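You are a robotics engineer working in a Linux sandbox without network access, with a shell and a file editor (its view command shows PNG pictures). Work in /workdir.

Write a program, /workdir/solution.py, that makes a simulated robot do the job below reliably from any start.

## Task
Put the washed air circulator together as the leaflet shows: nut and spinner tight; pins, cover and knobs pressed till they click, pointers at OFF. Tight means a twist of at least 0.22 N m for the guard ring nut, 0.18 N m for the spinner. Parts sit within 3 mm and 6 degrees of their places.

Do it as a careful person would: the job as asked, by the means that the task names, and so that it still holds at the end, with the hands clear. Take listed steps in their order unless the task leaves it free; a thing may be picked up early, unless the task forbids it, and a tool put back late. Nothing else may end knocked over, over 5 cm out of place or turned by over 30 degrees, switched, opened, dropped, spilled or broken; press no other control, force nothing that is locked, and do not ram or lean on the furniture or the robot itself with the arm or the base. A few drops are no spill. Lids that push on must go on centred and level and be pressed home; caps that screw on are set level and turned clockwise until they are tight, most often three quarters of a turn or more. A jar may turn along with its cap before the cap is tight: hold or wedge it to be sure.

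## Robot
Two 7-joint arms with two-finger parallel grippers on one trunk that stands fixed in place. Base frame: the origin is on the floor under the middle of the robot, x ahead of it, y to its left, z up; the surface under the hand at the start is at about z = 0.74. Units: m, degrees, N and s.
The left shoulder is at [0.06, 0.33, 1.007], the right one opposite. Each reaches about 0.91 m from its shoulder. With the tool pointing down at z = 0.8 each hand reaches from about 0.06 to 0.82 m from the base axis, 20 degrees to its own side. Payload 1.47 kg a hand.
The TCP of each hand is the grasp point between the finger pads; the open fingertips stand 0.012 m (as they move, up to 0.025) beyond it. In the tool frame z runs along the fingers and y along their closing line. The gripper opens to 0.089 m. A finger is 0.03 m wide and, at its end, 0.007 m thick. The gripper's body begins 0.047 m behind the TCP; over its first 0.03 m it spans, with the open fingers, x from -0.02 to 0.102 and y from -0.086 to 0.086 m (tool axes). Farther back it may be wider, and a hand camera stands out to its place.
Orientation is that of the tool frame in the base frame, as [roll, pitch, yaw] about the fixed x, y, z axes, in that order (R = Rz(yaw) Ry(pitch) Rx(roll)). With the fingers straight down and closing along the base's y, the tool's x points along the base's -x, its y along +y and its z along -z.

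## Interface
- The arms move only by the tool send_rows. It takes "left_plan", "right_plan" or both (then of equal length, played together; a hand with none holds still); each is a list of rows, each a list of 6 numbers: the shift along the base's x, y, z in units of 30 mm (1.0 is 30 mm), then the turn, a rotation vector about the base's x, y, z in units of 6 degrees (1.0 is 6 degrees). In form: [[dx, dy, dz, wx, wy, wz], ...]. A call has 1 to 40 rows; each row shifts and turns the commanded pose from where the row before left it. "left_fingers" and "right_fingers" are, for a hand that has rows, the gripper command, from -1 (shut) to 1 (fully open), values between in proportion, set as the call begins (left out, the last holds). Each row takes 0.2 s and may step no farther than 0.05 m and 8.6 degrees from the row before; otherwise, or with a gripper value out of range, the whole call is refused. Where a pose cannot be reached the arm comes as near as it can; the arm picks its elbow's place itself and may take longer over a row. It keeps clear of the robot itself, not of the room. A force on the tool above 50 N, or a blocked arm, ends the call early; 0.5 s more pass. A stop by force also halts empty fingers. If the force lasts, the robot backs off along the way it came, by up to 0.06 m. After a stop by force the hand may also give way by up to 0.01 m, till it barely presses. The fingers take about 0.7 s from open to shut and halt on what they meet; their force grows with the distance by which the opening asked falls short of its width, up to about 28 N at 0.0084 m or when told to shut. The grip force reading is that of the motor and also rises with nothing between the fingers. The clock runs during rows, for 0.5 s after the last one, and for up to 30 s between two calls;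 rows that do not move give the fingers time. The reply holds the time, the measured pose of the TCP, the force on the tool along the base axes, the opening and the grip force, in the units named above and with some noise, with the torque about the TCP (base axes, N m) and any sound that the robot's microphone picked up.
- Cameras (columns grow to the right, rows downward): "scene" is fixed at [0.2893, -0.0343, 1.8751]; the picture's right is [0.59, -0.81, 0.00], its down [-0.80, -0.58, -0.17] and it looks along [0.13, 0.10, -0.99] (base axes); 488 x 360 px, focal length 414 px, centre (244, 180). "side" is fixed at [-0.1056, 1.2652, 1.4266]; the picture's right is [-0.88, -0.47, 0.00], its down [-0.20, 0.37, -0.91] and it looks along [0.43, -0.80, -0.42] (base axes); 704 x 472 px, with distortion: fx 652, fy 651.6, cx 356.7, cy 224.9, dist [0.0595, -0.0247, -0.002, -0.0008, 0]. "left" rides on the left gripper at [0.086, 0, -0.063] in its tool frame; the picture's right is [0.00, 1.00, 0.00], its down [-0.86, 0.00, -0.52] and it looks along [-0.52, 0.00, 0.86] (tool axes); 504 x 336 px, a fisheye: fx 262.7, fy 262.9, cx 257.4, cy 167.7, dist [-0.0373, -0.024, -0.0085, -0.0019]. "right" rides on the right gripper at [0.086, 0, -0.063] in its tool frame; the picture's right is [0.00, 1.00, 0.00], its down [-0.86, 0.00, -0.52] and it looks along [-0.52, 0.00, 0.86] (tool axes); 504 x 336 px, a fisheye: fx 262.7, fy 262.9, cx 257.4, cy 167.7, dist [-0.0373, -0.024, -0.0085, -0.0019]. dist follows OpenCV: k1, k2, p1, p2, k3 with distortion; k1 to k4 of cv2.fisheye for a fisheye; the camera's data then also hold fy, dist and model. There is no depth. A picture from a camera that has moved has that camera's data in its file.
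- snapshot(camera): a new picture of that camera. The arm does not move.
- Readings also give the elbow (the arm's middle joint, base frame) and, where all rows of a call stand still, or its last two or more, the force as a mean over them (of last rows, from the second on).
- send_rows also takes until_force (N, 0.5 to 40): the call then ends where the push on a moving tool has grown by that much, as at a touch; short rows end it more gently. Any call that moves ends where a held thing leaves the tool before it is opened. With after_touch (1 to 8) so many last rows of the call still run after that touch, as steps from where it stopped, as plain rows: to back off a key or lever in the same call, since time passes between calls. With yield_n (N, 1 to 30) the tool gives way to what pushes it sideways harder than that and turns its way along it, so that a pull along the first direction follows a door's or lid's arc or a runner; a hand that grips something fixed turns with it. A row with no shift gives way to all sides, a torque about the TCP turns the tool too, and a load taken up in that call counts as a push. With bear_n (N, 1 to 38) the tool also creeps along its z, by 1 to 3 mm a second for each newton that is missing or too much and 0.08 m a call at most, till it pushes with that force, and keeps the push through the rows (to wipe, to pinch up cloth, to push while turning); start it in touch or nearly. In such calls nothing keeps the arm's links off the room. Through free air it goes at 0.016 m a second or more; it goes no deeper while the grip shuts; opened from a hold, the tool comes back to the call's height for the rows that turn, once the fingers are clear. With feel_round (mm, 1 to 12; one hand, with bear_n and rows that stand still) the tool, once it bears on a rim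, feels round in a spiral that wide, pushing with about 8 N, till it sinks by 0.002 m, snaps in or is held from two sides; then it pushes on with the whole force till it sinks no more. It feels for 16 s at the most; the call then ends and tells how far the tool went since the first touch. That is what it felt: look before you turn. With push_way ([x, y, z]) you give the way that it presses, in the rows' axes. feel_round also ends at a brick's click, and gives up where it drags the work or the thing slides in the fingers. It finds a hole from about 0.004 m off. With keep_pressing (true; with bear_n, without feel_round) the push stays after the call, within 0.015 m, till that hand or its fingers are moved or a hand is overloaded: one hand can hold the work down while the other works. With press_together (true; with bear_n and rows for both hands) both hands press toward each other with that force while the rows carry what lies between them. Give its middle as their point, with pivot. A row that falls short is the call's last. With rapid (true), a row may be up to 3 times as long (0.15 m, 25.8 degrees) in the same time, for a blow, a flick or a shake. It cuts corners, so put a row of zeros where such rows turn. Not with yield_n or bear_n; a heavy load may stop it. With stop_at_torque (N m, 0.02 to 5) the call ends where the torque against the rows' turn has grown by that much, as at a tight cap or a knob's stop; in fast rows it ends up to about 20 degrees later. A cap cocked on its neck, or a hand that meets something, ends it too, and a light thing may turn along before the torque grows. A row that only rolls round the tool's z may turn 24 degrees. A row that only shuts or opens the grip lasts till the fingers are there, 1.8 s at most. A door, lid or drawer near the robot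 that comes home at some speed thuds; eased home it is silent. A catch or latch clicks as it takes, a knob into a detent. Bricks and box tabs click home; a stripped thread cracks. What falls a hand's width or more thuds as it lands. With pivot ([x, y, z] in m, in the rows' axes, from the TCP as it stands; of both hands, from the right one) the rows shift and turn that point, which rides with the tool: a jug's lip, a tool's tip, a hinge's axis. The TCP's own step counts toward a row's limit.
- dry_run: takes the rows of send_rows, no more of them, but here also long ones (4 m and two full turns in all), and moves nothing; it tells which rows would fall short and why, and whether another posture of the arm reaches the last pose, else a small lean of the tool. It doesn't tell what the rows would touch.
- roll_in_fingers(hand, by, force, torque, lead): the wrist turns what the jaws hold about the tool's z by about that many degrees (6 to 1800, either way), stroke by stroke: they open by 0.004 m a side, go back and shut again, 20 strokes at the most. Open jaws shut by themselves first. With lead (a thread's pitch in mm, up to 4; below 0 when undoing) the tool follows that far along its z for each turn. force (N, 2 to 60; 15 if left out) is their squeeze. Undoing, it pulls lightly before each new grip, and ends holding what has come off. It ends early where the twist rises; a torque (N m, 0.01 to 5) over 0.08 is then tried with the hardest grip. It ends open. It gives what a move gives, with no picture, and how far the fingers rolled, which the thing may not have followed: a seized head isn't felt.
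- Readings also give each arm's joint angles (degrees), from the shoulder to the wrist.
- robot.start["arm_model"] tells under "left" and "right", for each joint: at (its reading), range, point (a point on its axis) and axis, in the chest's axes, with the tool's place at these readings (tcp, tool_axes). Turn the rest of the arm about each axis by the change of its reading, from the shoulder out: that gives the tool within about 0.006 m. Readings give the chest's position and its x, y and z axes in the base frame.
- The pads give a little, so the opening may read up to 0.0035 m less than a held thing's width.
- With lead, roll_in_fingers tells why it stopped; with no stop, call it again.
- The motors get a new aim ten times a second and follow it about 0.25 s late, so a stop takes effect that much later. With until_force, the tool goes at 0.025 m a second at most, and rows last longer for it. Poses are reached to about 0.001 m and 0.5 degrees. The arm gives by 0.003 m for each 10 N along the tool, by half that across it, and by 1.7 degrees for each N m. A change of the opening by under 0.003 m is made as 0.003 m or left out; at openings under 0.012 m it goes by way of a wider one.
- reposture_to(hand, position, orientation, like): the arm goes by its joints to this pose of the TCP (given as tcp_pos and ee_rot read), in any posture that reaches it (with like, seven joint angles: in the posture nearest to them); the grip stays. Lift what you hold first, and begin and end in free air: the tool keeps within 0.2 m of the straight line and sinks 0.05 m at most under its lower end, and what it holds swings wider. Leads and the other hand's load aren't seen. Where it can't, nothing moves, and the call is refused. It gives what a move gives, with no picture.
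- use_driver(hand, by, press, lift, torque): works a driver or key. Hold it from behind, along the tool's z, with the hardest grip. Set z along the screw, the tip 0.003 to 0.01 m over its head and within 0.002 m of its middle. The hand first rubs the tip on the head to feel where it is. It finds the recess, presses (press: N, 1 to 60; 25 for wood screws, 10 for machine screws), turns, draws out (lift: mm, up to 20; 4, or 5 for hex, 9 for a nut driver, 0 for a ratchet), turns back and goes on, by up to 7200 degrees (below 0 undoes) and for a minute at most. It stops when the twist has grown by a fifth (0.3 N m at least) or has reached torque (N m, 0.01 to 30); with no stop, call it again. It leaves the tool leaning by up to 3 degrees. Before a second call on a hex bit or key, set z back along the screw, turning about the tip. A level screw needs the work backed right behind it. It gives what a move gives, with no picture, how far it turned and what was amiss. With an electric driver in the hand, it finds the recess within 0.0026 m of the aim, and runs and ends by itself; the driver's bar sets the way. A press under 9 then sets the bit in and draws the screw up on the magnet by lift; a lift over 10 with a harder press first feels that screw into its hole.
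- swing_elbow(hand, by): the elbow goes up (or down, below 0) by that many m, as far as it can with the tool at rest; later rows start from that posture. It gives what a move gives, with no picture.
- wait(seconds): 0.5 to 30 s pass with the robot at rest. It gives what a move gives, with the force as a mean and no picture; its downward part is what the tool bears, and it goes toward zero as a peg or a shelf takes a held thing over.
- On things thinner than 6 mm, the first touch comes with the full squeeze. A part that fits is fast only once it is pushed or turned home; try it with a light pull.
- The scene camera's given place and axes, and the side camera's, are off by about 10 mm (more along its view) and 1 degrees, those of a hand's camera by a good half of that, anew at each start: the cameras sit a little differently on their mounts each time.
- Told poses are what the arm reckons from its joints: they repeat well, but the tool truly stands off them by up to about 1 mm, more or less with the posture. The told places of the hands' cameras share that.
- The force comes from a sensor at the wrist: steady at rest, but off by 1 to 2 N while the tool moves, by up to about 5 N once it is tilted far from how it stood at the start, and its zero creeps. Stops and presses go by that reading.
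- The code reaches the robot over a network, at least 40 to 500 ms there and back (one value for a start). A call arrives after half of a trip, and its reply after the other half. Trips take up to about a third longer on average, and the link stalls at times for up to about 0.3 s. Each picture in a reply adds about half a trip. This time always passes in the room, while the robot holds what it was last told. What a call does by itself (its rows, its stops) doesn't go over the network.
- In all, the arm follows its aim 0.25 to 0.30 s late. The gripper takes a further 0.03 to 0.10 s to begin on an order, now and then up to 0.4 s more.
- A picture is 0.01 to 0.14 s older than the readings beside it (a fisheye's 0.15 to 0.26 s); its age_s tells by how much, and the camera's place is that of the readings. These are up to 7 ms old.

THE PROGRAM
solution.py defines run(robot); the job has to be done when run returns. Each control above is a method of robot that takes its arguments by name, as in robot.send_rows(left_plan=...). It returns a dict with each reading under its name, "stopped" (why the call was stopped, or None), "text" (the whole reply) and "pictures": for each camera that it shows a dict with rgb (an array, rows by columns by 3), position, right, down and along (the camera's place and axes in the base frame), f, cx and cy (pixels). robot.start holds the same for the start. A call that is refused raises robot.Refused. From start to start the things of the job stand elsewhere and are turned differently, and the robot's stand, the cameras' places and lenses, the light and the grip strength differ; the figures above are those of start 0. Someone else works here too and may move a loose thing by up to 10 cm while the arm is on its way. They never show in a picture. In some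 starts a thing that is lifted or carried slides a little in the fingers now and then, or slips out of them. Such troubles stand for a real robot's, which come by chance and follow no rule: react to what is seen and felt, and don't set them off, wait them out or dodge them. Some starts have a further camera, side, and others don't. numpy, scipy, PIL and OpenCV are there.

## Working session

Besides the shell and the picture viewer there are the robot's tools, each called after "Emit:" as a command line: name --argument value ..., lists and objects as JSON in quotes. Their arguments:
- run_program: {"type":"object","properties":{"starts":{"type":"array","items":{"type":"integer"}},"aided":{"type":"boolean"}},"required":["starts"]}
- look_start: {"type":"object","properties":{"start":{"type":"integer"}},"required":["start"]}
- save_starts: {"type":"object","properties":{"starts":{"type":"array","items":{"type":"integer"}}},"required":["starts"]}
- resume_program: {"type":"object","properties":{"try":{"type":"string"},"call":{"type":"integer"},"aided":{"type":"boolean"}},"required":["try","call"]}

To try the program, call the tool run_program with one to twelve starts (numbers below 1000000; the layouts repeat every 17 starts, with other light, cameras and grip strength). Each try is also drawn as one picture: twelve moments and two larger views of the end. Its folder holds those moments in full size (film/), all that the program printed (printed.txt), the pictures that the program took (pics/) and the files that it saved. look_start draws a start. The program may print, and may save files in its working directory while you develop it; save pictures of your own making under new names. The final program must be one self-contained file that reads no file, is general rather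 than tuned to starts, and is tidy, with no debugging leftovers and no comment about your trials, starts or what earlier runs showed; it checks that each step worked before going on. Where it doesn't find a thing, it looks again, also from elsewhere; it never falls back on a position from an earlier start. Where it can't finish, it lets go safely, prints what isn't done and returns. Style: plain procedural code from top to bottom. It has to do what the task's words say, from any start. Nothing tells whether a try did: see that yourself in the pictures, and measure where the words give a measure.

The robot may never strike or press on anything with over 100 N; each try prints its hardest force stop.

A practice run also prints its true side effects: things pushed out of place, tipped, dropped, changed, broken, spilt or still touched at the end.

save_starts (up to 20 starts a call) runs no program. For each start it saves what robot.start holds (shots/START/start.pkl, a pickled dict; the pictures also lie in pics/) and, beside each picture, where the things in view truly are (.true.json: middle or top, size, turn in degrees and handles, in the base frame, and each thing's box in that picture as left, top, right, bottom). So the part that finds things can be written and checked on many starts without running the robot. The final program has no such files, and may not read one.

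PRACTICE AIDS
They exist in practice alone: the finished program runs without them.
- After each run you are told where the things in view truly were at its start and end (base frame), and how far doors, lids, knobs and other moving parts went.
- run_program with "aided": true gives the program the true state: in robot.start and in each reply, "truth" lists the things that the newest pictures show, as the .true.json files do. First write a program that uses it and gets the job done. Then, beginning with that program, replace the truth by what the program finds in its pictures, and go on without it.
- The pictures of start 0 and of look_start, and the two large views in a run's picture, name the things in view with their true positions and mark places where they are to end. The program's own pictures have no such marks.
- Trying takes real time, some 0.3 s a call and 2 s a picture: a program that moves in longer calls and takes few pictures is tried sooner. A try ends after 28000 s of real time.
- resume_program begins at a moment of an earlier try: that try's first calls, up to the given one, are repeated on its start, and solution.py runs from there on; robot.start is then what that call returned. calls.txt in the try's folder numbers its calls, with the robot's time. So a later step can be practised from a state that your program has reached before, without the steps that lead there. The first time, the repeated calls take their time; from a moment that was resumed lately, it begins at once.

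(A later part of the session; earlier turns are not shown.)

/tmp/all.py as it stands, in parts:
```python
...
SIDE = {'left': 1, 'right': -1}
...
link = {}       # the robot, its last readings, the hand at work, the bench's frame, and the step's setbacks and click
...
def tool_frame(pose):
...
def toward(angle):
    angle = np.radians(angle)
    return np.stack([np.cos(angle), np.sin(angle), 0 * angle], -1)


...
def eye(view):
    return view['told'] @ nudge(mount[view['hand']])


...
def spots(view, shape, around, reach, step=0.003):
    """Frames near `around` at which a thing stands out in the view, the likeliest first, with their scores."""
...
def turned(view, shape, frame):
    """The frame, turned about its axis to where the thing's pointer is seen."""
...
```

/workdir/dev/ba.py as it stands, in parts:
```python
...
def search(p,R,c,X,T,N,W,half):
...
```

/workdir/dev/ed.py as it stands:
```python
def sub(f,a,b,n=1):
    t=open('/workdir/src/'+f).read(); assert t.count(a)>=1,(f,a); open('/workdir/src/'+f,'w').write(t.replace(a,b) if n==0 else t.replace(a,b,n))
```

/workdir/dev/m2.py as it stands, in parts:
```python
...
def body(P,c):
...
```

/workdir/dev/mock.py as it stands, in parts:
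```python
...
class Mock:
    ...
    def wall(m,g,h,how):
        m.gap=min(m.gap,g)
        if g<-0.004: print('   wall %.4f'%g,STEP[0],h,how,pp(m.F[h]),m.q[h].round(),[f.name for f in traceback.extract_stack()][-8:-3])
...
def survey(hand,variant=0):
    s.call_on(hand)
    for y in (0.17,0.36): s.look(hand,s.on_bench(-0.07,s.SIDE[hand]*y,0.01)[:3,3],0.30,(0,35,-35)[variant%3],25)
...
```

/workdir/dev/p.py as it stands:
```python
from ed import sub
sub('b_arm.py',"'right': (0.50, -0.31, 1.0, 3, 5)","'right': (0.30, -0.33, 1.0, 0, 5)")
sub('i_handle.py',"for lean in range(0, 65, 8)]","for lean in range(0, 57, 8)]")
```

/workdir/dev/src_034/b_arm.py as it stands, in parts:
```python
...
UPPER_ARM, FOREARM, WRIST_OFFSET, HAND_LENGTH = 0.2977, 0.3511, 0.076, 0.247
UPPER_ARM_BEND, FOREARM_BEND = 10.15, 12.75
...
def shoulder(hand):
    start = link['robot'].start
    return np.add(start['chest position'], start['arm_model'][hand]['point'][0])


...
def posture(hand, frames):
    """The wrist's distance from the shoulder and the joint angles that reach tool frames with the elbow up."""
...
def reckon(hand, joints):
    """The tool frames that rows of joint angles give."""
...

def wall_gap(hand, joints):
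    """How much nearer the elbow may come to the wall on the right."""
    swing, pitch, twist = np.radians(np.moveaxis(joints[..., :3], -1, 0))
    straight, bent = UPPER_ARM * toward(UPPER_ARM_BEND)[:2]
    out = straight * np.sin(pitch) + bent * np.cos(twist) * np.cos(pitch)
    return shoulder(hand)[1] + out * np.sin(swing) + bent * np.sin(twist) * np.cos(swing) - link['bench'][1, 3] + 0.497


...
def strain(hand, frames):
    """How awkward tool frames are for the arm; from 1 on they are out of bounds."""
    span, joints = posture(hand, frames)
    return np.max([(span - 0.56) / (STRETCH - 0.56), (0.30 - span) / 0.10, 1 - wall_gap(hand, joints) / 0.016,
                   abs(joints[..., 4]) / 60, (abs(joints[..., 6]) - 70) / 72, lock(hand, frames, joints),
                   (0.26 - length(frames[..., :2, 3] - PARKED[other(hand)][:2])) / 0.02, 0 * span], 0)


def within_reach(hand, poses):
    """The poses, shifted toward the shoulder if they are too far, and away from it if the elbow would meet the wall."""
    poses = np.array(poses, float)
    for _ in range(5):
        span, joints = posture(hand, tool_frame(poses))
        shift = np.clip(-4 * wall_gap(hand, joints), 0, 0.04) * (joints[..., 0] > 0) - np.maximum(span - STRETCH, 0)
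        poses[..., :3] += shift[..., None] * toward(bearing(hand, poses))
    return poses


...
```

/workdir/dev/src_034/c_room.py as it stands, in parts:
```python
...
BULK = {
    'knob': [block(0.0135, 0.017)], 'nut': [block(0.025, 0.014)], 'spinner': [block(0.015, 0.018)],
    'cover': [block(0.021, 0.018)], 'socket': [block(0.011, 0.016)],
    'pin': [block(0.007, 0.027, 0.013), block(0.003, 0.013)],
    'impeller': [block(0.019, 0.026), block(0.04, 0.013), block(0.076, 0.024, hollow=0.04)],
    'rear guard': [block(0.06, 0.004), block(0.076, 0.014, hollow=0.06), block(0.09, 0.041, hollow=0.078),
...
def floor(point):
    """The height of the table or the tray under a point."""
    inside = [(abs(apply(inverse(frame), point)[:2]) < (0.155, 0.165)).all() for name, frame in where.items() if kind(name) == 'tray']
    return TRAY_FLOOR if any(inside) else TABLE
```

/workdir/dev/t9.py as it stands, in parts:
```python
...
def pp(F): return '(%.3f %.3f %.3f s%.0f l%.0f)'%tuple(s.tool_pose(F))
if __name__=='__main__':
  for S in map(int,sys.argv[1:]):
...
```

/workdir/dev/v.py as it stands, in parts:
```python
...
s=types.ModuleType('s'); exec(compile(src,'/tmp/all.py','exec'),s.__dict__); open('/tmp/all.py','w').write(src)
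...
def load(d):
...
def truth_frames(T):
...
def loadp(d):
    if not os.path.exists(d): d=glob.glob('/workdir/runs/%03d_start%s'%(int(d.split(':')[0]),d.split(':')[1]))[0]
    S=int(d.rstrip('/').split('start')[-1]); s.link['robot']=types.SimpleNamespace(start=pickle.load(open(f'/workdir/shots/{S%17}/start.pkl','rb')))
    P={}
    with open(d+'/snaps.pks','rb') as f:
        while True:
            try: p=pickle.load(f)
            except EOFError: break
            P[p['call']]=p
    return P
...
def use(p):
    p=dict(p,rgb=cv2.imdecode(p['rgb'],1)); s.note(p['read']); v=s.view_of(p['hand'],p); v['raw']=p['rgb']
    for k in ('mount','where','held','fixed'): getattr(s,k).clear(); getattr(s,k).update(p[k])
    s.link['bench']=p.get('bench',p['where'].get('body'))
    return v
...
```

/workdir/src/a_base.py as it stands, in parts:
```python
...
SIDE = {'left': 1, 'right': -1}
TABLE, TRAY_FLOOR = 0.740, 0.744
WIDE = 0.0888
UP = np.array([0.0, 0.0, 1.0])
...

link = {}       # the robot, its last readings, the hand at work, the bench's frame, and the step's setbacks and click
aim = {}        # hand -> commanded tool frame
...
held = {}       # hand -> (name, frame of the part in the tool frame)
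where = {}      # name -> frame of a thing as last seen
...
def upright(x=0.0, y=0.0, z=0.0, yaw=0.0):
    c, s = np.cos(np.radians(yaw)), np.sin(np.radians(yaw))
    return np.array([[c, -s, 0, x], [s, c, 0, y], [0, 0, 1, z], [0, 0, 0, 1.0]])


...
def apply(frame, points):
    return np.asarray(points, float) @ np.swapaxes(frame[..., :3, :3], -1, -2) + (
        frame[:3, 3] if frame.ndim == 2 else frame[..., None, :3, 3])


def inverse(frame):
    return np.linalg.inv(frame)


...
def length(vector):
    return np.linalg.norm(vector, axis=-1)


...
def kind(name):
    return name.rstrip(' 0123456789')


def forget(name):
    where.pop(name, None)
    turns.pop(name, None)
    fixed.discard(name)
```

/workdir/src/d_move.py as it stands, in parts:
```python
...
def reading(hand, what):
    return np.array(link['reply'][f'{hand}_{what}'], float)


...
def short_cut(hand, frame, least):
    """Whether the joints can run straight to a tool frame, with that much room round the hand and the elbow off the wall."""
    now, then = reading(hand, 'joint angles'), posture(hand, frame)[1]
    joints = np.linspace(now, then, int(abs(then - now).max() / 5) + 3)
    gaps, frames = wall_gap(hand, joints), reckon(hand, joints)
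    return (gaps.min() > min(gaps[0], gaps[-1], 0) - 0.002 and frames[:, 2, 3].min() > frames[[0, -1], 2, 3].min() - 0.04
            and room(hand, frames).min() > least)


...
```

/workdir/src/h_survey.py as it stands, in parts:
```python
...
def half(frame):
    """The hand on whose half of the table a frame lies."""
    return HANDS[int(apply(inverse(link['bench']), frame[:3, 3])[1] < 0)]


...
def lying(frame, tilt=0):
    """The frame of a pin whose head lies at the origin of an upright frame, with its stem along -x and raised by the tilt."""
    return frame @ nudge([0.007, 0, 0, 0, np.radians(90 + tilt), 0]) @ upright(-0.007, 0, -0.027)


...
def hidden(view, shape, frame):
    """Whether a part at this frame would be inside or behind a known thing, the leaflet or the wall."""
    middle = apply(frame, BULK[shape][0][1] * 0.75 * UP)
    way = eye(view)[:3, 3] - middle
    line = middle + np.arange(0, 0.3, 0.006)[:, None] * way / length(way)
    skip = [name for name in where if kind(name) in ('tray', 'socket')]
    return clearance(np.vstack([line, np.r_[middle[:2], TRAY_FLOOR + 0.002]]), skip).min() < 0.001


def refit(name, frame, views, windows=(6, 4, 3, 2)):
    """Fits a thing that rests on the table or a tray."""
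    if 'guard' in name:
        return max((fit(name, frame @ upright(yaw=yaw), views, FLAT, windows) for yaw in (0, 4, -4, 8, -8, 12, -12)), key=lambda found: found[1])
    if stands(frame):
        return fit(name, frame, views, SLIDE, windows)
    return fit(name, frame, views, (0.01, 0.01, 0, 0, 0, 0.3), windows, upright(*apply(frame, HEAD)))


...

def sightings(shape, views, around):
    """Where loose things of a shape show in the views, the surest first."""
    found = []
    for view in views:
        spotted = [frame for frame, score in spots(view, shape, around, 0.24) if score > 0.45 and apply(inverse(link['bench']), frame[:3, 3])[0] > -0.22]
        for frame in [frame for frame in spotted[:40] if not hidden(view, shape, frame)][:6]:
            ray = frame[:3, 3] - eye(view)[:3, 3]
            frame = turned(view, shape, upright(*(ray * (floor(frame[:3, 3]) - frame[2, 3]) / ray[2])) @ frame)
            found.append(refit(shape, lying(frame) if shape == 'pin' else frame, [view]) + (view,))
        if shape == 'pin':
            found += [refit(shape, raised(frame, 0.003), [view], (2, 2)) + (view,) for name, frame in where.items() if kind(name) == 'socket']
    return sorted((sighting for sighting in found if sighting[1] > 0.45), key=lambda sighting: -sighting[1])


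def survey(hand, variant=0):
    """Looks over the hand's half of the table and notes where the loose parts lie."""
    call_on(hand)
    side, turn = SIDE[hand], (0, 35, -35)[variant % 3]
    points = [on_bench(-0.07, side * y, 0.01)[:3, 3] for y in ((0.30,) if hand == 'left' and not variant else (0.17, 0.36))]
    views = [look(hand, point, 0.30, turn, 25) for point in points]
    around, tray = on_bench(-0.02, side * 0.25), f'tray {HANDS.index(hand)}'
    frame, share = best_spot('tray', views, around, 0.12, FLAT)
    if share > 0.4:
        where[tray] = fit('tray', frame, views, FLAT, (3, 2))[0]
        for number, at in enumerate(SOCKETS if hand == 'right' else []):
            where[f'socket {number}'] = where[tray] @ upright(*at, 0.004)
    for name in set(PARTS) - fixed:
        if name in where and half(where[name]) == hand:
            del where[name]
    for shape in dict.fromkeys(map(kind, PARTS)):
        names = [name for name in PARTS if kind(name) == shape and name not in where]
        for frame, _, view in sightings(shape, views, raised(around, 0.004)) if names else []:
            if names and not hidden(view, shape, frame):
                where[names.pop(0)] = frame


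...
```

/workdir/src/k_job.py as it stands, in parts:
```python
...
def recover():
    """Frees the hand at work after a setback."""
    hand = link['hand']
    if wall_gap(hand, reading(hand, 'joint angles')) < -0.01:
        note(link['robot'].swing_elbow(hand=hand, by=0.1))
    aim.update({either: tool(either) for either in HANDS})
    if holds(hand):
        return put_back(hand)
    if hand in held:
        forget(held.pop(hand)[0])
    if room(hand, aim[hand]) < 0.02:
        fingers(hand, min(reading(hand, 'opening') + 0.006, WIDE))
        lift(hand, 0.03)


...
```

View /tmp/a.png

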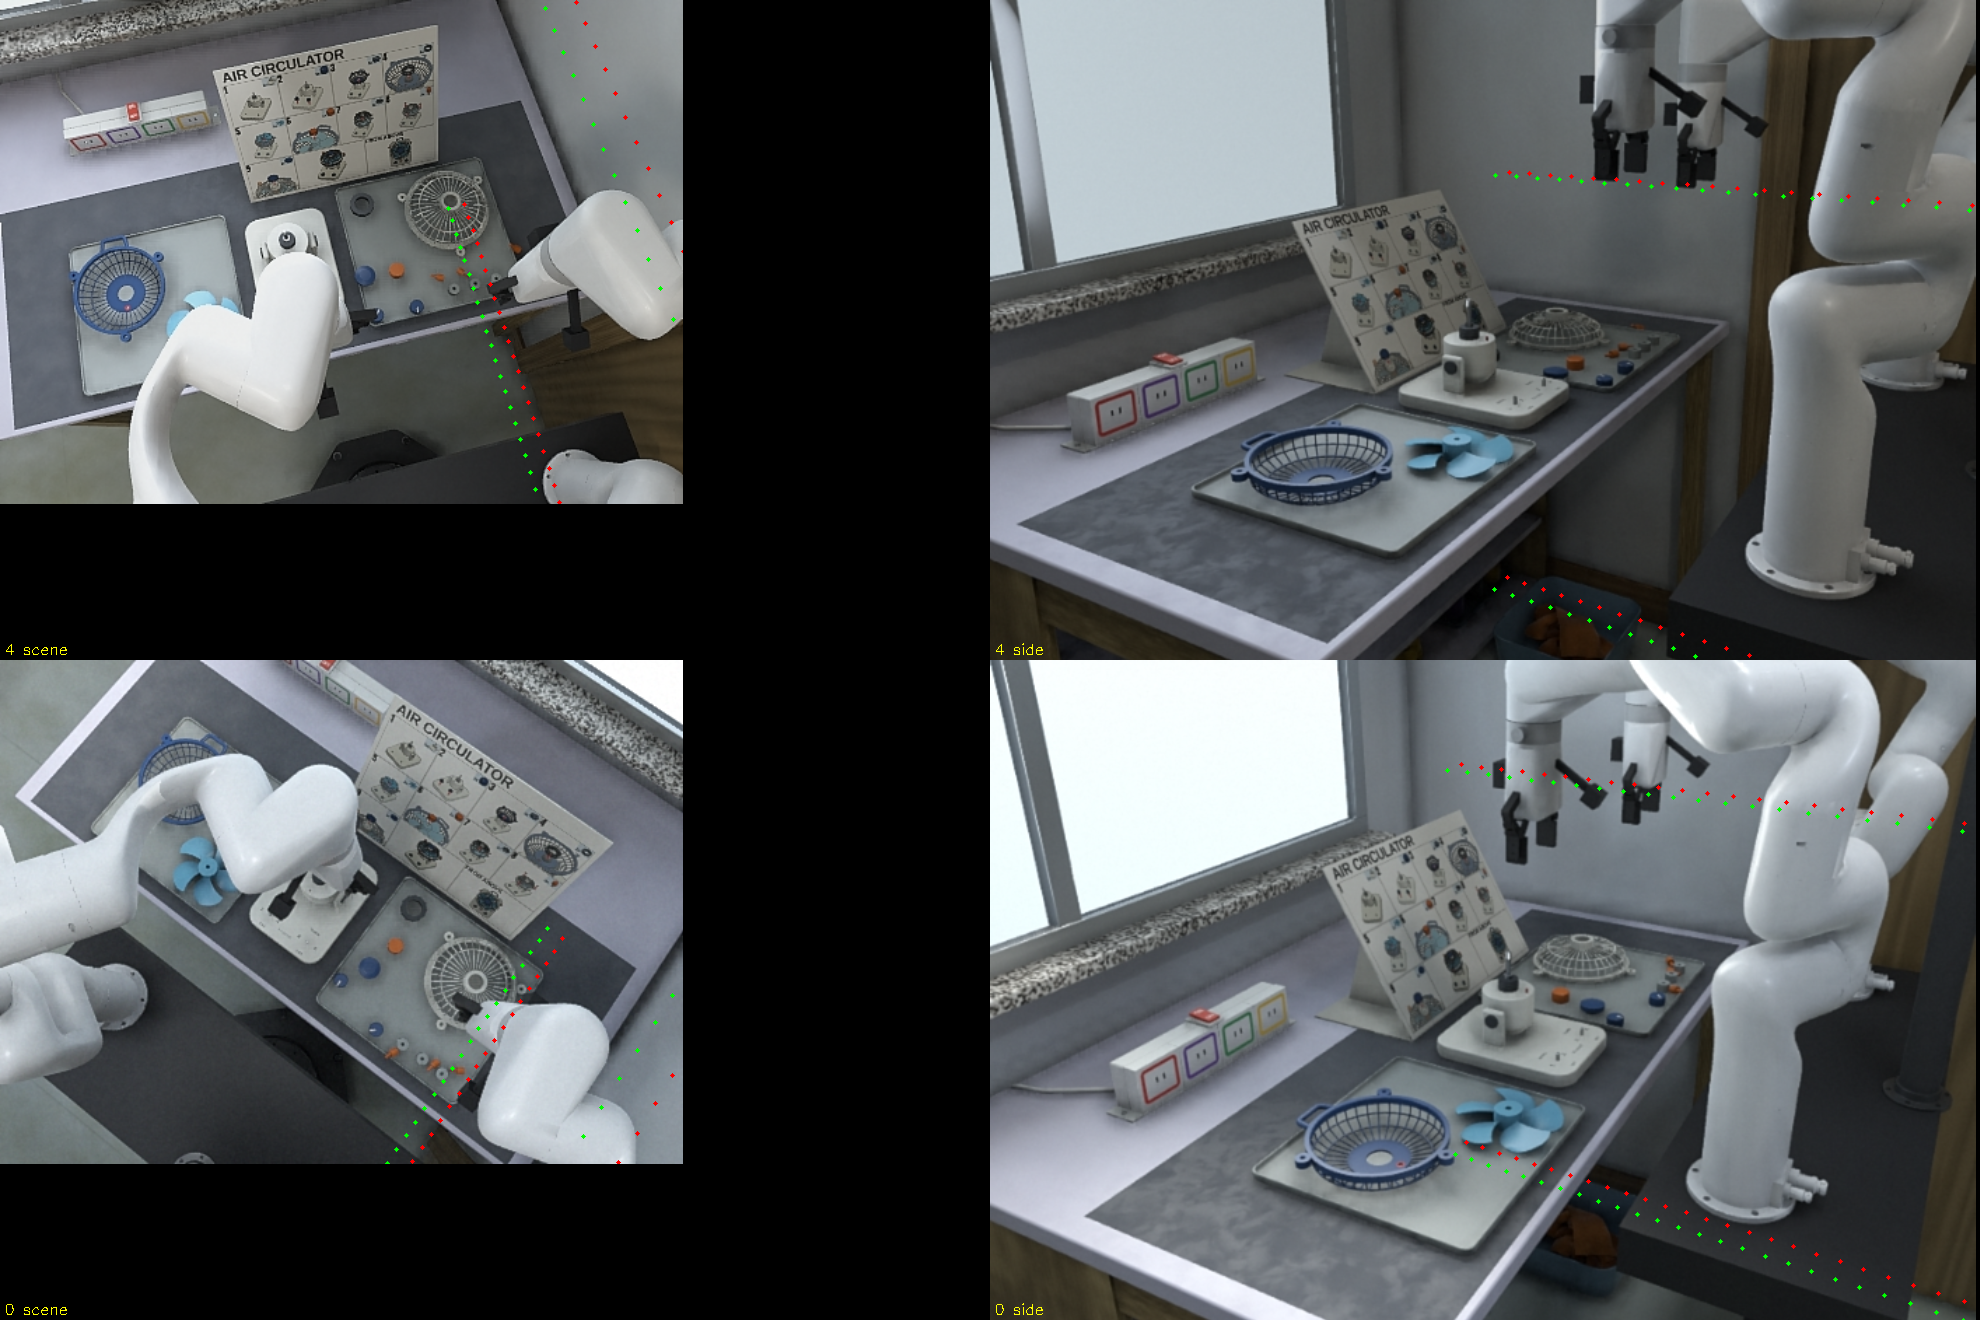

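```bash
cd /workdir/dev; cp -r ../src src_039; cat > t48.py <<'E'
from v import *
import re
loadp('39:157')
pat=re.compile(r'\. (repo|send|swin) r .*\(([-.\d]+) ([-.\d]+) ([-.\d]+) s([-\d]+) l([-\d]+)\).*q3 ([-\d]+) q7 ([-\d]+) q5 ([-\d]+) q6 ([-\d]+) ey ([-.\d]+)(.*)')
for d in sorted(glob.glob('/workdir/runs/03[04589]_start*')):
    t=open(d+'/log.txt').read(); m=re.search(r'fit body.*true \[([-.\d]+), ([-.\d]+)',t)
    if not m: continue
    by=float(m.group(2)); ctx=''; out_={}
    for l in t.split('\n'):
        m=re.search(r'> (study_pins|lay_out|pick|survey|locate|insert|press|calibrate)',l)
        if m: ctx=m.group(1)
        m=pat.search(l)
        if not m: continue
        g=[float(x) for x in m.groups()[1:-1]]; F=s.tool_frame(g[:5])
        out=F[:3,:3]@s.toward(-g[6]); w=F[:3,3]-0.247*F[:3,2]-0.076*out
        if w[1]-by<-0.46:
            if ctx not in out_ or w[1]-by<out_[ctx][0]: out_[ctx]=(round(w[1]-by,3),round(g[9]-by,3),g[7],g[3],g[4])
    if out_: print(d[-12:],by,out_)
E
python t48.py | sed 's/np.float64//g'
```

```text
/030_start34 0.14 {'calibrate': ((-0.47), -0.474, -0.0, 0.0, 5.0), 'survey': ((-0.47), -0.47, -0.0, 0.0, 5.0), 'locate': ((-0.47), -0.47, 0.0, -0.0, 5.0), 'lay_out': ((-0.47), -0.474, 20.0, -58.0, -18.0), 'press': ((-0.47), -0.471, 0.0, 0.0, 5.0)}
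/030_start37 0.145 {'calibrate': ((-0.475), -0.475, 0.0, -0.0, 5.0), 'locate': ((-0.476), -0.474, 0.0, -0.0, 5.0), 'press': ((-0.475), -0.474, -0.0, -0.0, 5.0)}
/030_start42 0.14 {'calibrate': ((-0.47), -0.468, 0.0, -0.0, 5.0), 'survey': ((-0.47), -0.47, -0.0, 0.0, 5.0), 'locate': ((-0.47), -0.469, 0.0, -0.0, 5.0), 'press': ((-0.47), -0.47, 0.0, 0.0, 5.0)}
/030_start47 0.14 {'calibrate': ((-0.47), -0.469, 0.0, -0.0, 5.0), 'locate': ((-0.471), -0.471, -0.0, -0.0, 5.0)}
/030_start50 0.145 {'calibrate': ((-0.475), -0.475, 0.0, 0.0, 5.0), 'press': ((-0.476), -0.475, 0.0, 0.0, 5.0), 'locate': ((-0.475), -0.475, 0.0, 0.0, 5.0), 'study_pins': ((-0.477), -0.477, -1.0, -0.0, 30.0), 'lay_out': ((-0.484), -0.479, -1.0, 68.0, 0.0)}
/034_start39 0.14 {'calibrate': ((-0.47), -0.469, 0.0, -0.0, 5.0), 'locate': ((-0.471), -0.47, 0.0, -0.0, 5.0), 'press': ((-0.47), -0.47, 0.0, -0.0, 6.0)}
/034_start51 0.14 {'calibrate': ((-0.471), -0.47, 0.0, 0.0, 5.0), 'locate': ((-0.471), -0.47, -0.0, -0.0, 5.0), 'press': ((-0.471), -0.469, 0.0, -0.0, 5.0), 'survey': ((-0.47), -0.471, 0.0, 0.0, 5.0), 'lay_out': ((-0.464), -0.473, 18.0, -57.0, -16.0), 'pick': ((-0.489), -0.489, -57.0, 55.0, 52.0), 'insert': ((-0.493), -0.489, -62.0, 54.0, 52.0)}
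/034_start55 0.09 {'study_pins': ((-0.47), -0.434, -0.0, 48.0, 0.0), 'lay_out': ((-0.477), -0.44, -1.0, 28.0, 0.0)}
/034_start57 0.153 {'calibrate': ((-0.483), -0.483, 0.0, 0.0, 5.0), 'locate': ((-0.484), -0.484, -0.0, 0.0, 5.0), 'survey': ((-0.484), -0.483, -0.0, -0.0, 5.0), 'study_pins': ((-0.485), -0.483, -0.0, -0.0, 30.0), 'lay_out': ((-0.485), -0.483, -0.0, -0.0, 30.0), 'pick': ((-0.49), -0.488, 52.0, 109.0, 57.0), 'insert': ((-0.49), -0.487, 52.0, 108.0, 57.0)}
/034_start59 0.14 {'calibrate': ((-0.47), -0.47, -0.0, -0.0, 5.0), 'press': ((-0.47), -0.47, 0.0, 0.0, 5.0), 'locate': ((-0.47), -0.47, 0.0, 0.0, 5.0), 'survey': ((-0.47), -0.47, 0.0, -0.0, 5.0)}
/034_start61 0.14 {'calibrate': ((-0.47), -0.469, 0.0, 6.0, 5.0), 'locate': ((-0.47), -0.47, 0.0, -0.0, 5.0), 'study_pins': ((-0.469), -0.468, 1.0, -54.0, 0.0), 'lay_out': ((-0.468), -0.474, -1.0, -87.0, 0.0)}
/034_start63 0.09 {'lay_out': ((-0.468), -0.441, -2.0, 75.0, -0.0)}
035_start105 0.145 {'': ((-0.476), -0.478, -1.0, 0.0, 0.0), 'calibrate': ((-0.475), -0.474, 0.0, 0.0, 5.0), 'press': ((-0.476), -0.475, 0.0, -0.0, 5.0), 'locate': ((-0.476), -0.475, -0.0, 0.0, 5.0)}
035_start107 0.14 {'': ((-0.47), -0.469, 0.0, 0.0, 0.0), 'calibrate': ((-0.47), -0.467, 0.0, -0.0, 5.0), 'locate': ((-0.47), -0.47, -0.0, 0.0, 5.0)}
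035_start108 0.153 {'': ((-0.483), -0.481, 0.0, 0.0, 0.0), 'calibrate': ((-0.483), -0.48, 0.0, -0.0, 5.0), 'locate': ((-0.484), -0.483, 0.0, 0.0, 5.0), 'survey': ((-0.484), -0.483, -0.0, -0.0, 5.0), 'study_pins': ((-0.486), -0.483, -0.0, -0.0, 30.0), 'lay_out': ((-0.489), -0.485, -2.0, -0.0, 30.0), 'pick': ((-0.49), -0.488, 52.0, 109.0, 57.0), 'insert': ((-0.492), -0.49, 51.0, 109.0, 57.0)}
035_start115 0.14 {'': ((-0.47), -0.468, 0.0, -0.0, 0.0), 'calibrate': ((-0.471), -0.467, 0.0, -0.0, 5.0), 'locate': ((-0.47), -0.471, -0.0, -0.0, 5.0)}
035_start118 0.145 {'': ((-0.475), -0.475, 0.0, -0.0, -0.0), 'calibrate': ((-0.476), -0.474, 0.0, 0.0, 5.0), 'locate': ((-0.476), -0.475, 0.0, 0.0, 5.0), 'press': ((-0.475), -0.475, 0.0, -0.0, 5.0), 'study_pins': ((-0.48), -0.475, -2.0, -0.0, 30.0), 'lay_out': ((-0.48), -0.475, -2.0, -0.0, 30.0)}
035_start124 0.14 {'': ((-0.47), -0.469, 0.0, 0.0, 0.0), 'calibrate': ((-0.47), -0.467, 0.0, 0.0, 5.0), 'locate': ((-0.47), -0.471, -0.0, 0.0, 5.0), 'press': ((-0.47), -0.47, 0.0, -0.0, 5.0)}
038_start140 0.09 {'study_pins': ((-0.465), -0.426, -0.0, 48.0, -0.0), 'lay_out': ((-0.473), -0.438, -1.0, 34.0, 0.0)}
038_start141 0.14 {'': ((-0.468), -0.466, 1.0, -0.0, -0.0), 'calibrate': ((-0.47), -0.47, 0.0, -0.0, 5.0), 'locate': ((-0.471), -0.469, 0.0, -0.0, 5.0), 'lay_out': ((-0.514), -0.476, 34.0, 99.0, 36.0)}
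038_start142 0.153 {'': ((-0.483), -0.483, 0.0, -0.0, 17.0), 'calibrate': ((-0.484), -0.482, -0.0, -0.0, 5.0), 'locate': ((-0.484), -0.483, -0.0, 0.0, 5.0), 'survey': ((-0.484), -0.483, -0.0, 0.0, 5.0), 'study_pins': ((-0.486), -0.483, 0.0, -0.0, 30.0), 'lay_out': ((-0.486), -0.483, 0.0, -0.0, 30.0), 'pick': ((-0.473), -0.477, 50.0, 108.0, 52.0), 'insert': ((-0.474), -0.479, 49.0, 108.0, 52.0)}
038_start144 0.14 {'': ((-0.47), -0.469, 0.0, -0.0, 0.0), 'calibrate': ((-0.47), -0.468, 0.0, -0.0, 5.0), 'survey': ((-0.471), -0.469, 0.0, -0.0, 5.0), 'locate': ((-0.47), -0.47, 0.0, -0.0, 5.0), 'press': ((-0.471), -0.47, -0.0, 0.0, 5.0)}
038_start146 0.14 {'': ((-0.469), -0.466, 1.0, -0.0, -0.0), 'calibrate': ((-0.47), -0.47, 0.0, 0.0, 5.0), 'locate': ((-0.471), -0.471, -0.0, 0.0, 5.0), 'study_pins': ((-0.471), -0.468, 0.0, -55.0, -0.0), 'lay_out': ((-0.472), -0.47, 1.0, -92.0, -0.0)}
038_start148 0.09 {'lay_out': ((-0.468), -0.44, -2.0, 76.0, -0.0)}
038_start149 0.14 {'': ((-0.47), -0.469, 0.0, -0.0, 0.0), 'calibrate': ((-0.47), -0.469, 0.0, -0.0, 5.0), 'locate': ((-0.471), -0.471, -0.0, -0.0, 5.0)}
038_start152 0.145 {'': ((-0.475), -0.478, -1.0, 0.0, 1.0), 'calibrate': ((-0.476), -0.474, 0.0, 0.0, 5.0), 'locate': ((-0.476), -0.475, -0.0, 0.0, 5.0), 'survey': ((-0.476), -0.475, -0.0, -0.0, 5.0), 'study_pins': ((-0.48), -0.475, -3.0, -0.0, 30.0), 'lay_out': ((-0.48), -0.475, -3.0, -0.0, 30.0)}
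039_start153 0.14 {'': ((-0.47), -0.47, 0.0, -0.0, -0.0), 'calibrate': ((-0.47), -0.47, 0.0, -0.0, 5.0), 'survey': ((-0.471), -0.471, -0.0, 0.0, 5.0), 'locate': ((-0.47), -0.471, -0.0, 0.0, 5.0), 'lay_out': ((-0.465), -0.472, 18.0, -57.0, -16.0), 'pick': ((-0.499), -0.489, -59.0, 55.0, 57.0), 'insert': ((-0.503), -0.492, -62.0, 55.0, 57.0), 'press': ((-0.47), -0.47, 0.0, -0.0, 5.0)}
039_start156 0.145 {'': ((-0.475), -0.478, -0.0, 0.0, 1.0), 'calibrate': ((-0.475), -0.475, 0.0, 0.0, 5.0), 'locate': ((-0.476), -0.478, -0.0, -0.0, 5.0)}
039_start157 0.09 {'lay_out': ((-0.475), -0.438, 6.0, 77.0, 4.0), 'pick': ((-0.522), -0.484, -57.0, 35.0, 62.0), 'insert': ((-0.526), -0.486, -58.0, 35.0, 62.0)}
039_start158 0.14 {'': ((-0.47), -0.47, -0.0, -0.0, 1.0), 'calibrate': ((-0.47), -0.471, 0.0, -0.0, 5.0), 'locate': ((-0.471), -0.471, -0.0, -0.0, 5.0), 'lay_out': ((-0.514), -0.477, 34.0, 102.0, 36.0)}
039_start161 0.14 {'': ((-0.47), -0.469, 0.0, 0.0, 12.0), 'calibrate': ((-0.471), -0.469, 0.0, -0.0, 5.0), 'locate': ((-0.47), -0.47, 0.0, 0.0, 5.0), 'press': ((-0.47), -0.47, 0.0, 0.0, 5.0)}
039_start169 0.145 {'': ((-0.473), -0.472, 1.0, 0.0, 0.0), 'calibrate': ((-0.475), -0.472, 0.0, -0.0, 0.0), 'locate': ((-0.476), -0.476, -0.0, -0.0, 5.0), 'press': ((-0.475), -0.476, 0.0, 0.0, 5.0), 'study_pins': ((-0.48), -0.475, -2.0, -0.0, 30.0), 'lay_out': ((-0.48), -0.475, -2.0, -0.0, 30.0)}
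```

```bash
cd /workdir/dev; cat > e1.py <<'E'
from ed import sub
sub('b_arm.py','''def wall_gap(hand, joints):
    """How much nearer the elbow may come to the wall on the right."""
    swing, pitch, twist = np.radians(np.moveaxis(joints[..., :3], -1, 0))
    straight, bent = UPPER_ARM * toward(UPPER_ARM_BEND)[:2]
    out = straight * np.sin(pitch) + bent * np.cos(twist) * np.cos(pitch)
    return shoulder(hand)[1] + out * np.sin(swing) + bent * np.sin(twist) * np.cos(swing) - link['bench'][1, 3] + 0.497
''','''def wall_gaps(hand, joints):
    """How much nearer the elbow, and the forearm with its bow, may come to the wall on the right."""
    swing, pitch, twist, _, roll = np.radians(np.moveaxis(joints[..., :5], -1, 0))
    points = UPPER_ARM * toward(UPPER_ARM_BEND) + np.multiply.outer([0, FOREARM / 2], toward(joints[..., 3] - FOREARM_BEND))
    out = points[..., 0] * np.sin(pitch) + points[..., 1] * np.cos(twist) * np.cos(pitch)
    aside = out * np.sin(swing) + points[..., 1] * np.sin(twist) * np.cos(swing)
    limits = np.array([0.497 + 0 * roll, 0.515 + 0.04 * np.minimum(np.sin(roll), 0)])
    return shoulder(hand)[1] - SIDE[hand] * aside - link['bench'][1, 3] + limits
''')
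sub('b_arm.py','1 - wall_gap(hand, joints) / 0.016,','*(1 - wall_gaps(hand, joints) / 0.016),')
sub('b_arm.py','-4 * wall_gap(hand, joints), 0','-4 * wall_gaps(hand, joints)[0], 0')
sub('d_move.py','''    gaps, frames = wall_gap(hand, joints), reckon(hand, joints)
    return (gaps.min() > min(gaps[0], gaps[-1], 0) - 0.002 and''','''    gaps, frames = wall_gaps(hand, joints).min(0), reckon(hand, joints)
    return (gaps.min() > min(gaps[0], gaps[-1], 0) - 0.002 and''')
sub('d_move.py','and the elbow off the wall."""','and the arm off the wall."""')
sub('k_job.py',"if wall_gap(hand, reading(hand, 'joint angles')) < -0.01:","if wall_gaps(hand, reading(hand, 'joint angles')).min() < -0.01:")
E
python e1.py; grep -n "wall_gap" ../src/*.py mock.py | cut -c1-150; cat > t49.py <<'E'
from v import *
P=loadp('39:157'); v=use(P[1067])
for pose in [(0.6492,-0.2729,0.8324,34,57),(0.677,-0.2743,0.8241,29,49),(0.65,-0.27,0.77,20,57),(0.65,-0.27,0.77,10,57),(0.65,-0.27,0.77,0,57),(0.23,-0.33,1,0,5)]:
    F=s.tool_frame(pose); j=s.posture('right',F)[1]; print(j,s.wall_gaps('right',j)*1000,s.strain('right',F))
j=np.array(P[1067]['read']['right_joint angles']); print(j,s.wall_gaps('right',j)*1000)
E
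python t49.py; sed -n 1,200p mock.py | cut -c1-200 | head -70
```

```text
../src/b_arm.py:55:def wall_gaps(hand, joints):
../src/b_arm.py:74:    return np.max([(span - 0.56) / (STRETCH - 0.56), (0.30 - span) / 0.10, *(1 - wall_gaps(hand, joints) / 0.016),
../src/b_arm.py:84:        shift = np.clip(-4 * wall_gaps(hand, joints)[0], 0, 0.04) * (joints[..., 0] > 0) - np.maximum(span - STRETCH, 0)
../src/d_move.py:90:    gaps, frames = wall_gaps(hand, joints).min(0), reckon(hand, joints)
../src/k_job.py:144:    if wall_gaps(hand, reading(hand, 'joint angles')).min() < -0.01:
mock.py:22:        m.q[h]=s.posture(h,m.F[h])[1]; m.wall(s.wall_gap(h,m.q[h]),h,'rows')
mock.py:27:        m.n['repo']+=1; J=np.linspace(m.q[hand],like,30); m.wall(s.wall_gap(hand,J).min(),hand,'repo')
[-14.4   38.68   0.   121.37 -61.72 -45.42  21.  ] [ 21.85 -18.96] 2.1852128795398174
[-11.77  37.72   0.   114.93 -66.3  -32.29  33.  ] [32.57 -9.12] 1.5699772602025983
[ -4.59  45.82   0.   128.26 -26.33 -51.66   3.  ] [57.86 53.62] 0.43891127976241184
[  2.79  45.02   0.   130.95  -7.19 -53.    -0.  ] [ 89.5  104.96] 0.11984027046563553
[  9.96  45.08   0.   130.74   9.94 -52.88  -0.  ] [119.91 146.75] 0.16562232384727638
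[  0.   -72.94   0.   159.75   0.    88.19  -0.  ] [77.6 95.6] 0.563158975900633
[-14.3  48.6   0.7 118.6 -55.7 -48.6  12.3] [ 15.36 -16.39]
# kinematic mock of the robot: catches logic errors and checks the travel paths
from t9 import *
import traceback
class Mock:
    class Refused(Exception): pass
    def __init__(m,st):
        m.start=st; m.F={h:s.tool(h) for h in s.HANDS}; m.q={h:s.reading(h,'joint angles') for h in s.HANDS}; m.o={h:0.0888 for h in s.HANDS}
        m.n=dict(rows=0,repo=0); m.gap=9; m.room=(9,); m.heard=None
    def wall(m,g,h,how):
        m.gap=min(m.gap,g)
        if g<-0.004: print('   wall %.4f'%g,STEP[0],h,how,pp(m.F[h]),m.q[h].round(),[f.name for f in traceback.extract_stack()][-8:-3])
    def reply(m):
        r=dict(stopped=None,heard=m.heard); m.heard=None
        for h in s.HANDS:
            r.update({h+'_tcp_pos':m.F[h][:3,3],h+'_ee_rot':Rotation.from_matrix(m.F[h][:3,:3]).as_euler('xyz',degrees=True),h+'_wrist_force':np.zeros(3),h+'_torque':np.zeros(3),h+'_opening':m.o[h],h+
        return r
    def send_rows(m,**k):
        h='left' if 'left_plan' in k else 'right'; m.n['rows']+=1; assert 1<=len(k[h+'_plan'])<=40
        for row in k[h+'_plan']:
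            row=np.array(row); assert s.length(row[:3])*0.03<=0.05,row; assert s.length(row[3:])*6<=8.6 or abs(abs(row[3:]@m.F[h][:3,2])-s.length(row[3:]))<1e-3,row
            G=np.eye(4); G[:3,:3]=Rotation.from_rotvec(row[3:]*6,degrees=True).as_matrix()@m.F[h][:3,:3]; G[:3,3]=m.F[h][:3,3]+0.03*row[:3]; m.F[h]=G
        m.q[h]=s.posture(h,m.F[h])[1]; m.wall(s.wall_gap(h,m.q[h]),h,'rows')
        if h+'_fingers' in k: m.o[h]=max((k[h+'_fingers']+1)/2*0.0888,WIDTH[0] if k[h+'_fingers']==-1 else 0)
        if PRESS[0] and m.o[h]==0 and m.F[h][2,3]<PRESS[0]: m.heard='snap'
        return m.reply()
    def reposture_to(m,hand,position,orientation,like):
        m.n['repo']+=1; J=np.linspace(m.q[hand],like,30); m.wall(s.wall_gap(hand,J).min(),hand,'repo')
        r=s.room(hand,s.reckon(hand,J)).min()
        if r<0.012: print('   room %.4f'%r,STEP[0],hand,pp(m.F[hand]),m.q[hand].round(),np.round(position,3),np.round(like),[f.name for f in traceback.extract_stack()][-7:-2])
        if r<m.room[0]: m.room=(round(r,4),STEP[0],hand)
        m.q[hand]=np.array(like); m.F[hand]=s.nudge(np.r_[position,Rotation.from_euler('xyz',orientation,degrees=True).as_rotvec()]); return m.reply()
WIDTH=[0]; PRESS=[0]; STEP=['']
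s.upside_down=lambda n:False
s.snap=lambda h:dict(hand=h,told=s.tool(h)@s.CAMERA); s.fit=lambda n,f,*a,**k:(f,0.9); s.read_pointer=lambda f,v:(f,0.9); s.spots=lambda *a:[]
def wrap(n,pre,post=lambda:0):
    f=getattr(s,n)
    def g(*a,**k):
        pre(*a)
        try: return f(*a,**k)
        finally: post()
    setattr(s,n,g)
wrap('grasp',lambda h,n,f,w,*a:WIDTH.__setitem__(0,w),lambda:WIDTH.__setitem__(0,0))
wrap('press',lambda n:PRESS.__setitem__(0,s.where[n][2,3]+s.BULK[s.kind(n)][0][1]+0.028),lambda:PRESS.__setitem__(0,0))
def survey(hand,variant=0):
    s.call_on(hand)
    for y in (0.17,0.36): s.look(hand,s.on_bench(-0.07,s.SIDE[hand]*y,0.01)[:3,3],0.30,(0,35,-35)[variant%3],25)
def tighten(name,*a): s.locate('left')
def calibrate(hand):
    s.call_on(hand); point=s.on_body(-0.03,0,0.06)[:3,3]; way=np.sign(s.reading(hand,'joint angles')[6])*s.SIDE[hand] or 1
    for turn,lean in ((125,-5),(65,25),(0,45),(0,10),(-65,25),(-125,-5)): s.look(hand,point,0.23,way*turn,lean)
s.survey,s.tighten,s.calibrate,s.find_body=survey,tighten,calibrate,lambda:None
s.pin_from=lambda n,v:(s.where[n],0.9)
for n in [n for n in dir(s) if n.startswith('fit_')]: wrap(n,lambda name:STEP.__setitem__(0,name))
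ch=s.choose
def choose(n,*a):
    r=ch(n,*a)
    if r[1] and r[0]>2.5 and len(a)<3: print('   choose',n,'%.1f'%r[0],r[1],pp(s.where[n]@r[2]),pp(r[3]@r[2]),'strain %.2f %.2f'%(s.strain(r[1],s.where[n]@r[2]),s.strain(r[1],r[3]@r[2])))
    return r
s.choose=choose
lg=s.let_go
def let_go(hand,place=None):
    f=sys._getframe(1)
    if f.f_code.co_name=='lay_out':
        f=f.f_locals; k=[i for i in f['hopeful'] if np.allclose(f['spots'][i],f['spot'])][0]
        print('   lay',f['name'],hand,f['width'],pp(f['frame']),'->',pp(f['spot']@f['grip']),'cost %.1f'%f['costs'][k],'off',f['turns_off'][k%12])
    return lg(hand,place)
s.let_go=let_go
for S in map(int,sys.argv[1:]):
    setup(S); s.held.clear(); s.turns.clear(); m=Mock(s.link['robot'].start); t=time.time(); STEP[0]='start'
    try: s.run(m)
```

```bash
cd /workdir/dev; sed -i 's/s.wall_gap(h,m.q\[h\])/s.wall_gaps(h,m.q[h]).min()/; s/s.wall_gap(hand,J)/s.wall_gaps(hand,J)/' mock.py; cat > e2.py <<'E'
from ed import sub
sub('a_base.py','TABLE, TRAY_FLOOR = 0.740, 0.744\n','TABLE = 0.740\nFLOORS = {\'body\': 0.766, \'tray\': 0.744}\n')
sub('c_room.py','''    """The height of the table or the tray under a point."""
    inside = [(abs(apply(inverse(frame), point)[:2]) < (0.155, 0.165)).all() for name, frame in where.items() if kind(name) == 'tray']
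    return TRAY_FLOOR if any(inside) else TABLE
''','''    """The height of the body's base, the tray or the table under a point."""
    for name, frame in where.items():
        radius, _, _, middle, _, sizes = BULK[kind(name)][0]
        if kind(name) in FLOORS and length(np.maximum(abs(apply(inverse(frame), point)[:2] - middle) - sizes, 0)) < radius:
            return FLOORS[kind(name)]
    return TABLE
''')
sub('h_survey.py','np.r_[middle[:2], TRAY_FLOOR + 0.002]','np.r_[middle[:2], floor(middle) + 0.002]')
sub('h_survey.py','''def sightings(shape, views, around):
    """Where loose things of a shape show in the views, the surest first."""
    found = []
    for view in views:
        spotted = [frame for frame, score in spots(view, shape, around, 0.24) if score > 0.45 and apply(inverse(link['bench']), frame[:3, 3])[0] > -0.22]
        for frame in [frame for frame in spotted[:40] if not hidden(view, shape, frame)][:6]:
            ray = frame[:3, 3] - eye(view)[:3, 3]
            frame = turned(view, shape, upright(*(ray * (floor(frame[:3, 3]) - frame[2, 3]) / ray[2])) @ frame)
            found.append(refit(shape, lying(frame) if shape == 'pin' else frame, [view]) + (view,))
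''','''def grounded(view, frame):
    """The frame, moved along the line of sight onto the first floor that it meets."""
    ray = frame[:3, 3] - eye(view)[:3, 3]
    for height in (*FLOORS.values(), TABLE):
        moved = upright(*(ray * (height - frame[2, 3]) / ray[2])) @ frame
        if floor(moved[:3, 3]) >= height:
            return moved


def sightings(shape, views, around):
    """Where loose things of a shape show in the views, the surest first."""
    found = []
    for view in views:
        spotted = [grounded(view, frame) for frame, score in spots(view, shape, around, 0.265)
                   if score > 0.45 and apply(inverse(link['bench']), frame[:3, 3])[0] > -0.22]
        for frame in [turned(view, shape, frame) for frame in spotted[:40] if not hidden(view, shape, frame)][:6]:
            found.append(refit(shape, lying(frame) if shape == 'pin' else frame, [view]) + (view,))
''')
sub('h_survey.py',"if hand == 'left' and not variant else","if hand == 'left' and not variant + link['setbacks'] else")
sub('h_survey.py','"""Fits a thing that rests on the table or a tray."""','"""Fits a thing that rests on a floor."""')
sub('k_job.py','''    if hand in held:
        forget(held.pop(hand)[0])
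''','''    if hand in held:
        lost = upright(*load(hand)[:2, 3], TABLE)
        name = held.pop(hand)[0]
        forget(name)
        where[name] = lost
''')
E
python e2.py; grep -n "TRAY_FLOOR" ../src/*.py *.py | cut -c1-120 | head; cat > t50.py <<'E'
# replay surveys from logs with the present sightings; report false or missing things
from v import *
import re
def replay(d,limit=99,only=None):
    P=loadp(d); d=glob.glob('/workdir/runs/%03d_start%s'%(int(d.split(':')[0]),d.split(':')[1]))[0]
    L=open(d+'/log.txt').read().split('\n'); n=0; bad=0
    for i,l in enumerate(L):
        m=re.search(r'#(\d+) +> survey (\w+)',l)
        if not m: continue
        c0=int(m.group(1)); hand=m.group(2)
        e=next((re.search(r'#(\d+)',x) for x in L[i:] if ' seen ' in x),None)
        if not e: continue
        cs=[c for c in P if c0<c<=int(e.group(1))]
        if not cs or (only and not only(c0)): continue
        views=[use(P[c]) for c in cs]; it=iter(views)
        s.call_on=lambda h:None; s.look=lambda *a:next(it); s.link['setbacks']=int(len(views)>1)
        t=time.time(); s.survey(hand); t=time.time()-t; n+=1
        T=truth_frames([x for v in views for x in v['truth'] or []])
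        msg=[]
        for name in s.PARTS:
            if name in s.where and name not in s.fixed and s.half(s.where[name])==hand:
                F=s.where[name]; h=s.BULK[s.kind(name)][0][1]/2; c=s.apply(F,[0,0,h])
                e=min([s.length(c-t_['centre']) for k,G,t_ in T if k==s.kind(name)]+[1])
                if e>0.015 or F[2,3]>0.76: msg.append('%s err %.3f at %s'%(name,e,c))
        for k,G,t_ in T:
            if k in map(s.kind,s.PARTS) and t_['centre'][2]<0.79 and s.half(G)==hand and not any(s.kind(nm)==k and s.length(s.where[nm][:2,3]-t_['centre'][:2])<0.025 for nm in s.where): msg.append('missed %s %s'%(k,t_['centre']))
        if msg: print(d[-12:],c0,hand,'%.1fs'%t,sorted(set(msg)),flush=True); bad+=1
        if n>=limit: break
    print(d[-12:],'surveys',n,'bad',bad,'%.1fs'%t,flush=True)
if __name__=='__main__':
    for a in sys.argv[2:]: replay(a,int(sys.argv[1]))
E
nproc; python t50.py 16 39:168
```

```text
e2.py:2:sub('a_base.py','TABLE, TRAY_FLOOR = 0.740, 0.744\n','TABLE = 0.740\nFLOORS = {\'body\': 0.766, \'tray\': 0.744}
e2.py:5:    return TRAY_FLOOR if any(inside) else TABLE
e2.py:13:sub('h_survey.py','np.r_[middle[:2], TRAY_FLOOR + 0.002]','np.r_[middle[:2], floor(middle) + 0.002]')
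2
039_start168 26 left 5.4s ['rear guard err 0.018 at [0.67 0.44 0.75]']
039_start168 54 right 5.3s ['front guard err 0.023 at [ 0.69 -0.25  0.75]']
039_start168 60 right 6.9s ['front guard err 0.023 at [ 0.69 -0.25  0.75]']
039_start168 91 right 5.6s ['front guard err 0.023 at [ 0.69 -0.25  0.75]']
039_start168 224 right 5.9s ['front guard err 0.023 at [ 0.69 -0.25  0.75]']
039_start168 359 right 7.8s ['front guard err 0.023 at [ 0.69 -0.25  0.75]']
039_start168 497 right 6.7s ['front guard err 0.023 at [ 0.69 -0.26  0.75]']
039_start168 574 right 5.4s ['front guard err 0.023 at [ 0.69 -0.25  0.75]']
039_start168 582 left 1.7s ['knob 2 err 0.001 at [0.6  0.12 0.77]', 'rear guard err 0.018 at [0.67 0.44 0.75]']
039_start168 588 right 5.0s ['front guard err 0.023 at [ 0.69 -0.25  0.75]']
039_start168 596 left 3.4s ['knob 2 err 0.001 at [0.6  0.12 0.77]', 'rear guard err 0.018 at [0.67 0.44 0.75]']
039_start168 604 right 5.5s ['front guard err 0.023 at [ 0.69 -0.25  0.75]']
039_start168 612 left 3.4s ['knob 2 err 0.001 at [0.6  0.12 0.77]', 'rear guard err 0.018 at [0.67 0.44 0.75]']
039_start168 620 right 5.8s ['front guard err 0.023 at [ 0.69 -0.25  0.75]']
039_start168 628 left 1.6s ['knob 2 err 0.001 at [0.6  0.12 0.77]', 'rear guard err 0.018 at [0.67 0.44 0.75]']
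039_start168 633 right 3.8s ['front guard err 0.023 at [ 0.69 -0.25  0.75]']
039_start168 surveys 16 bad 16 3.8s
```

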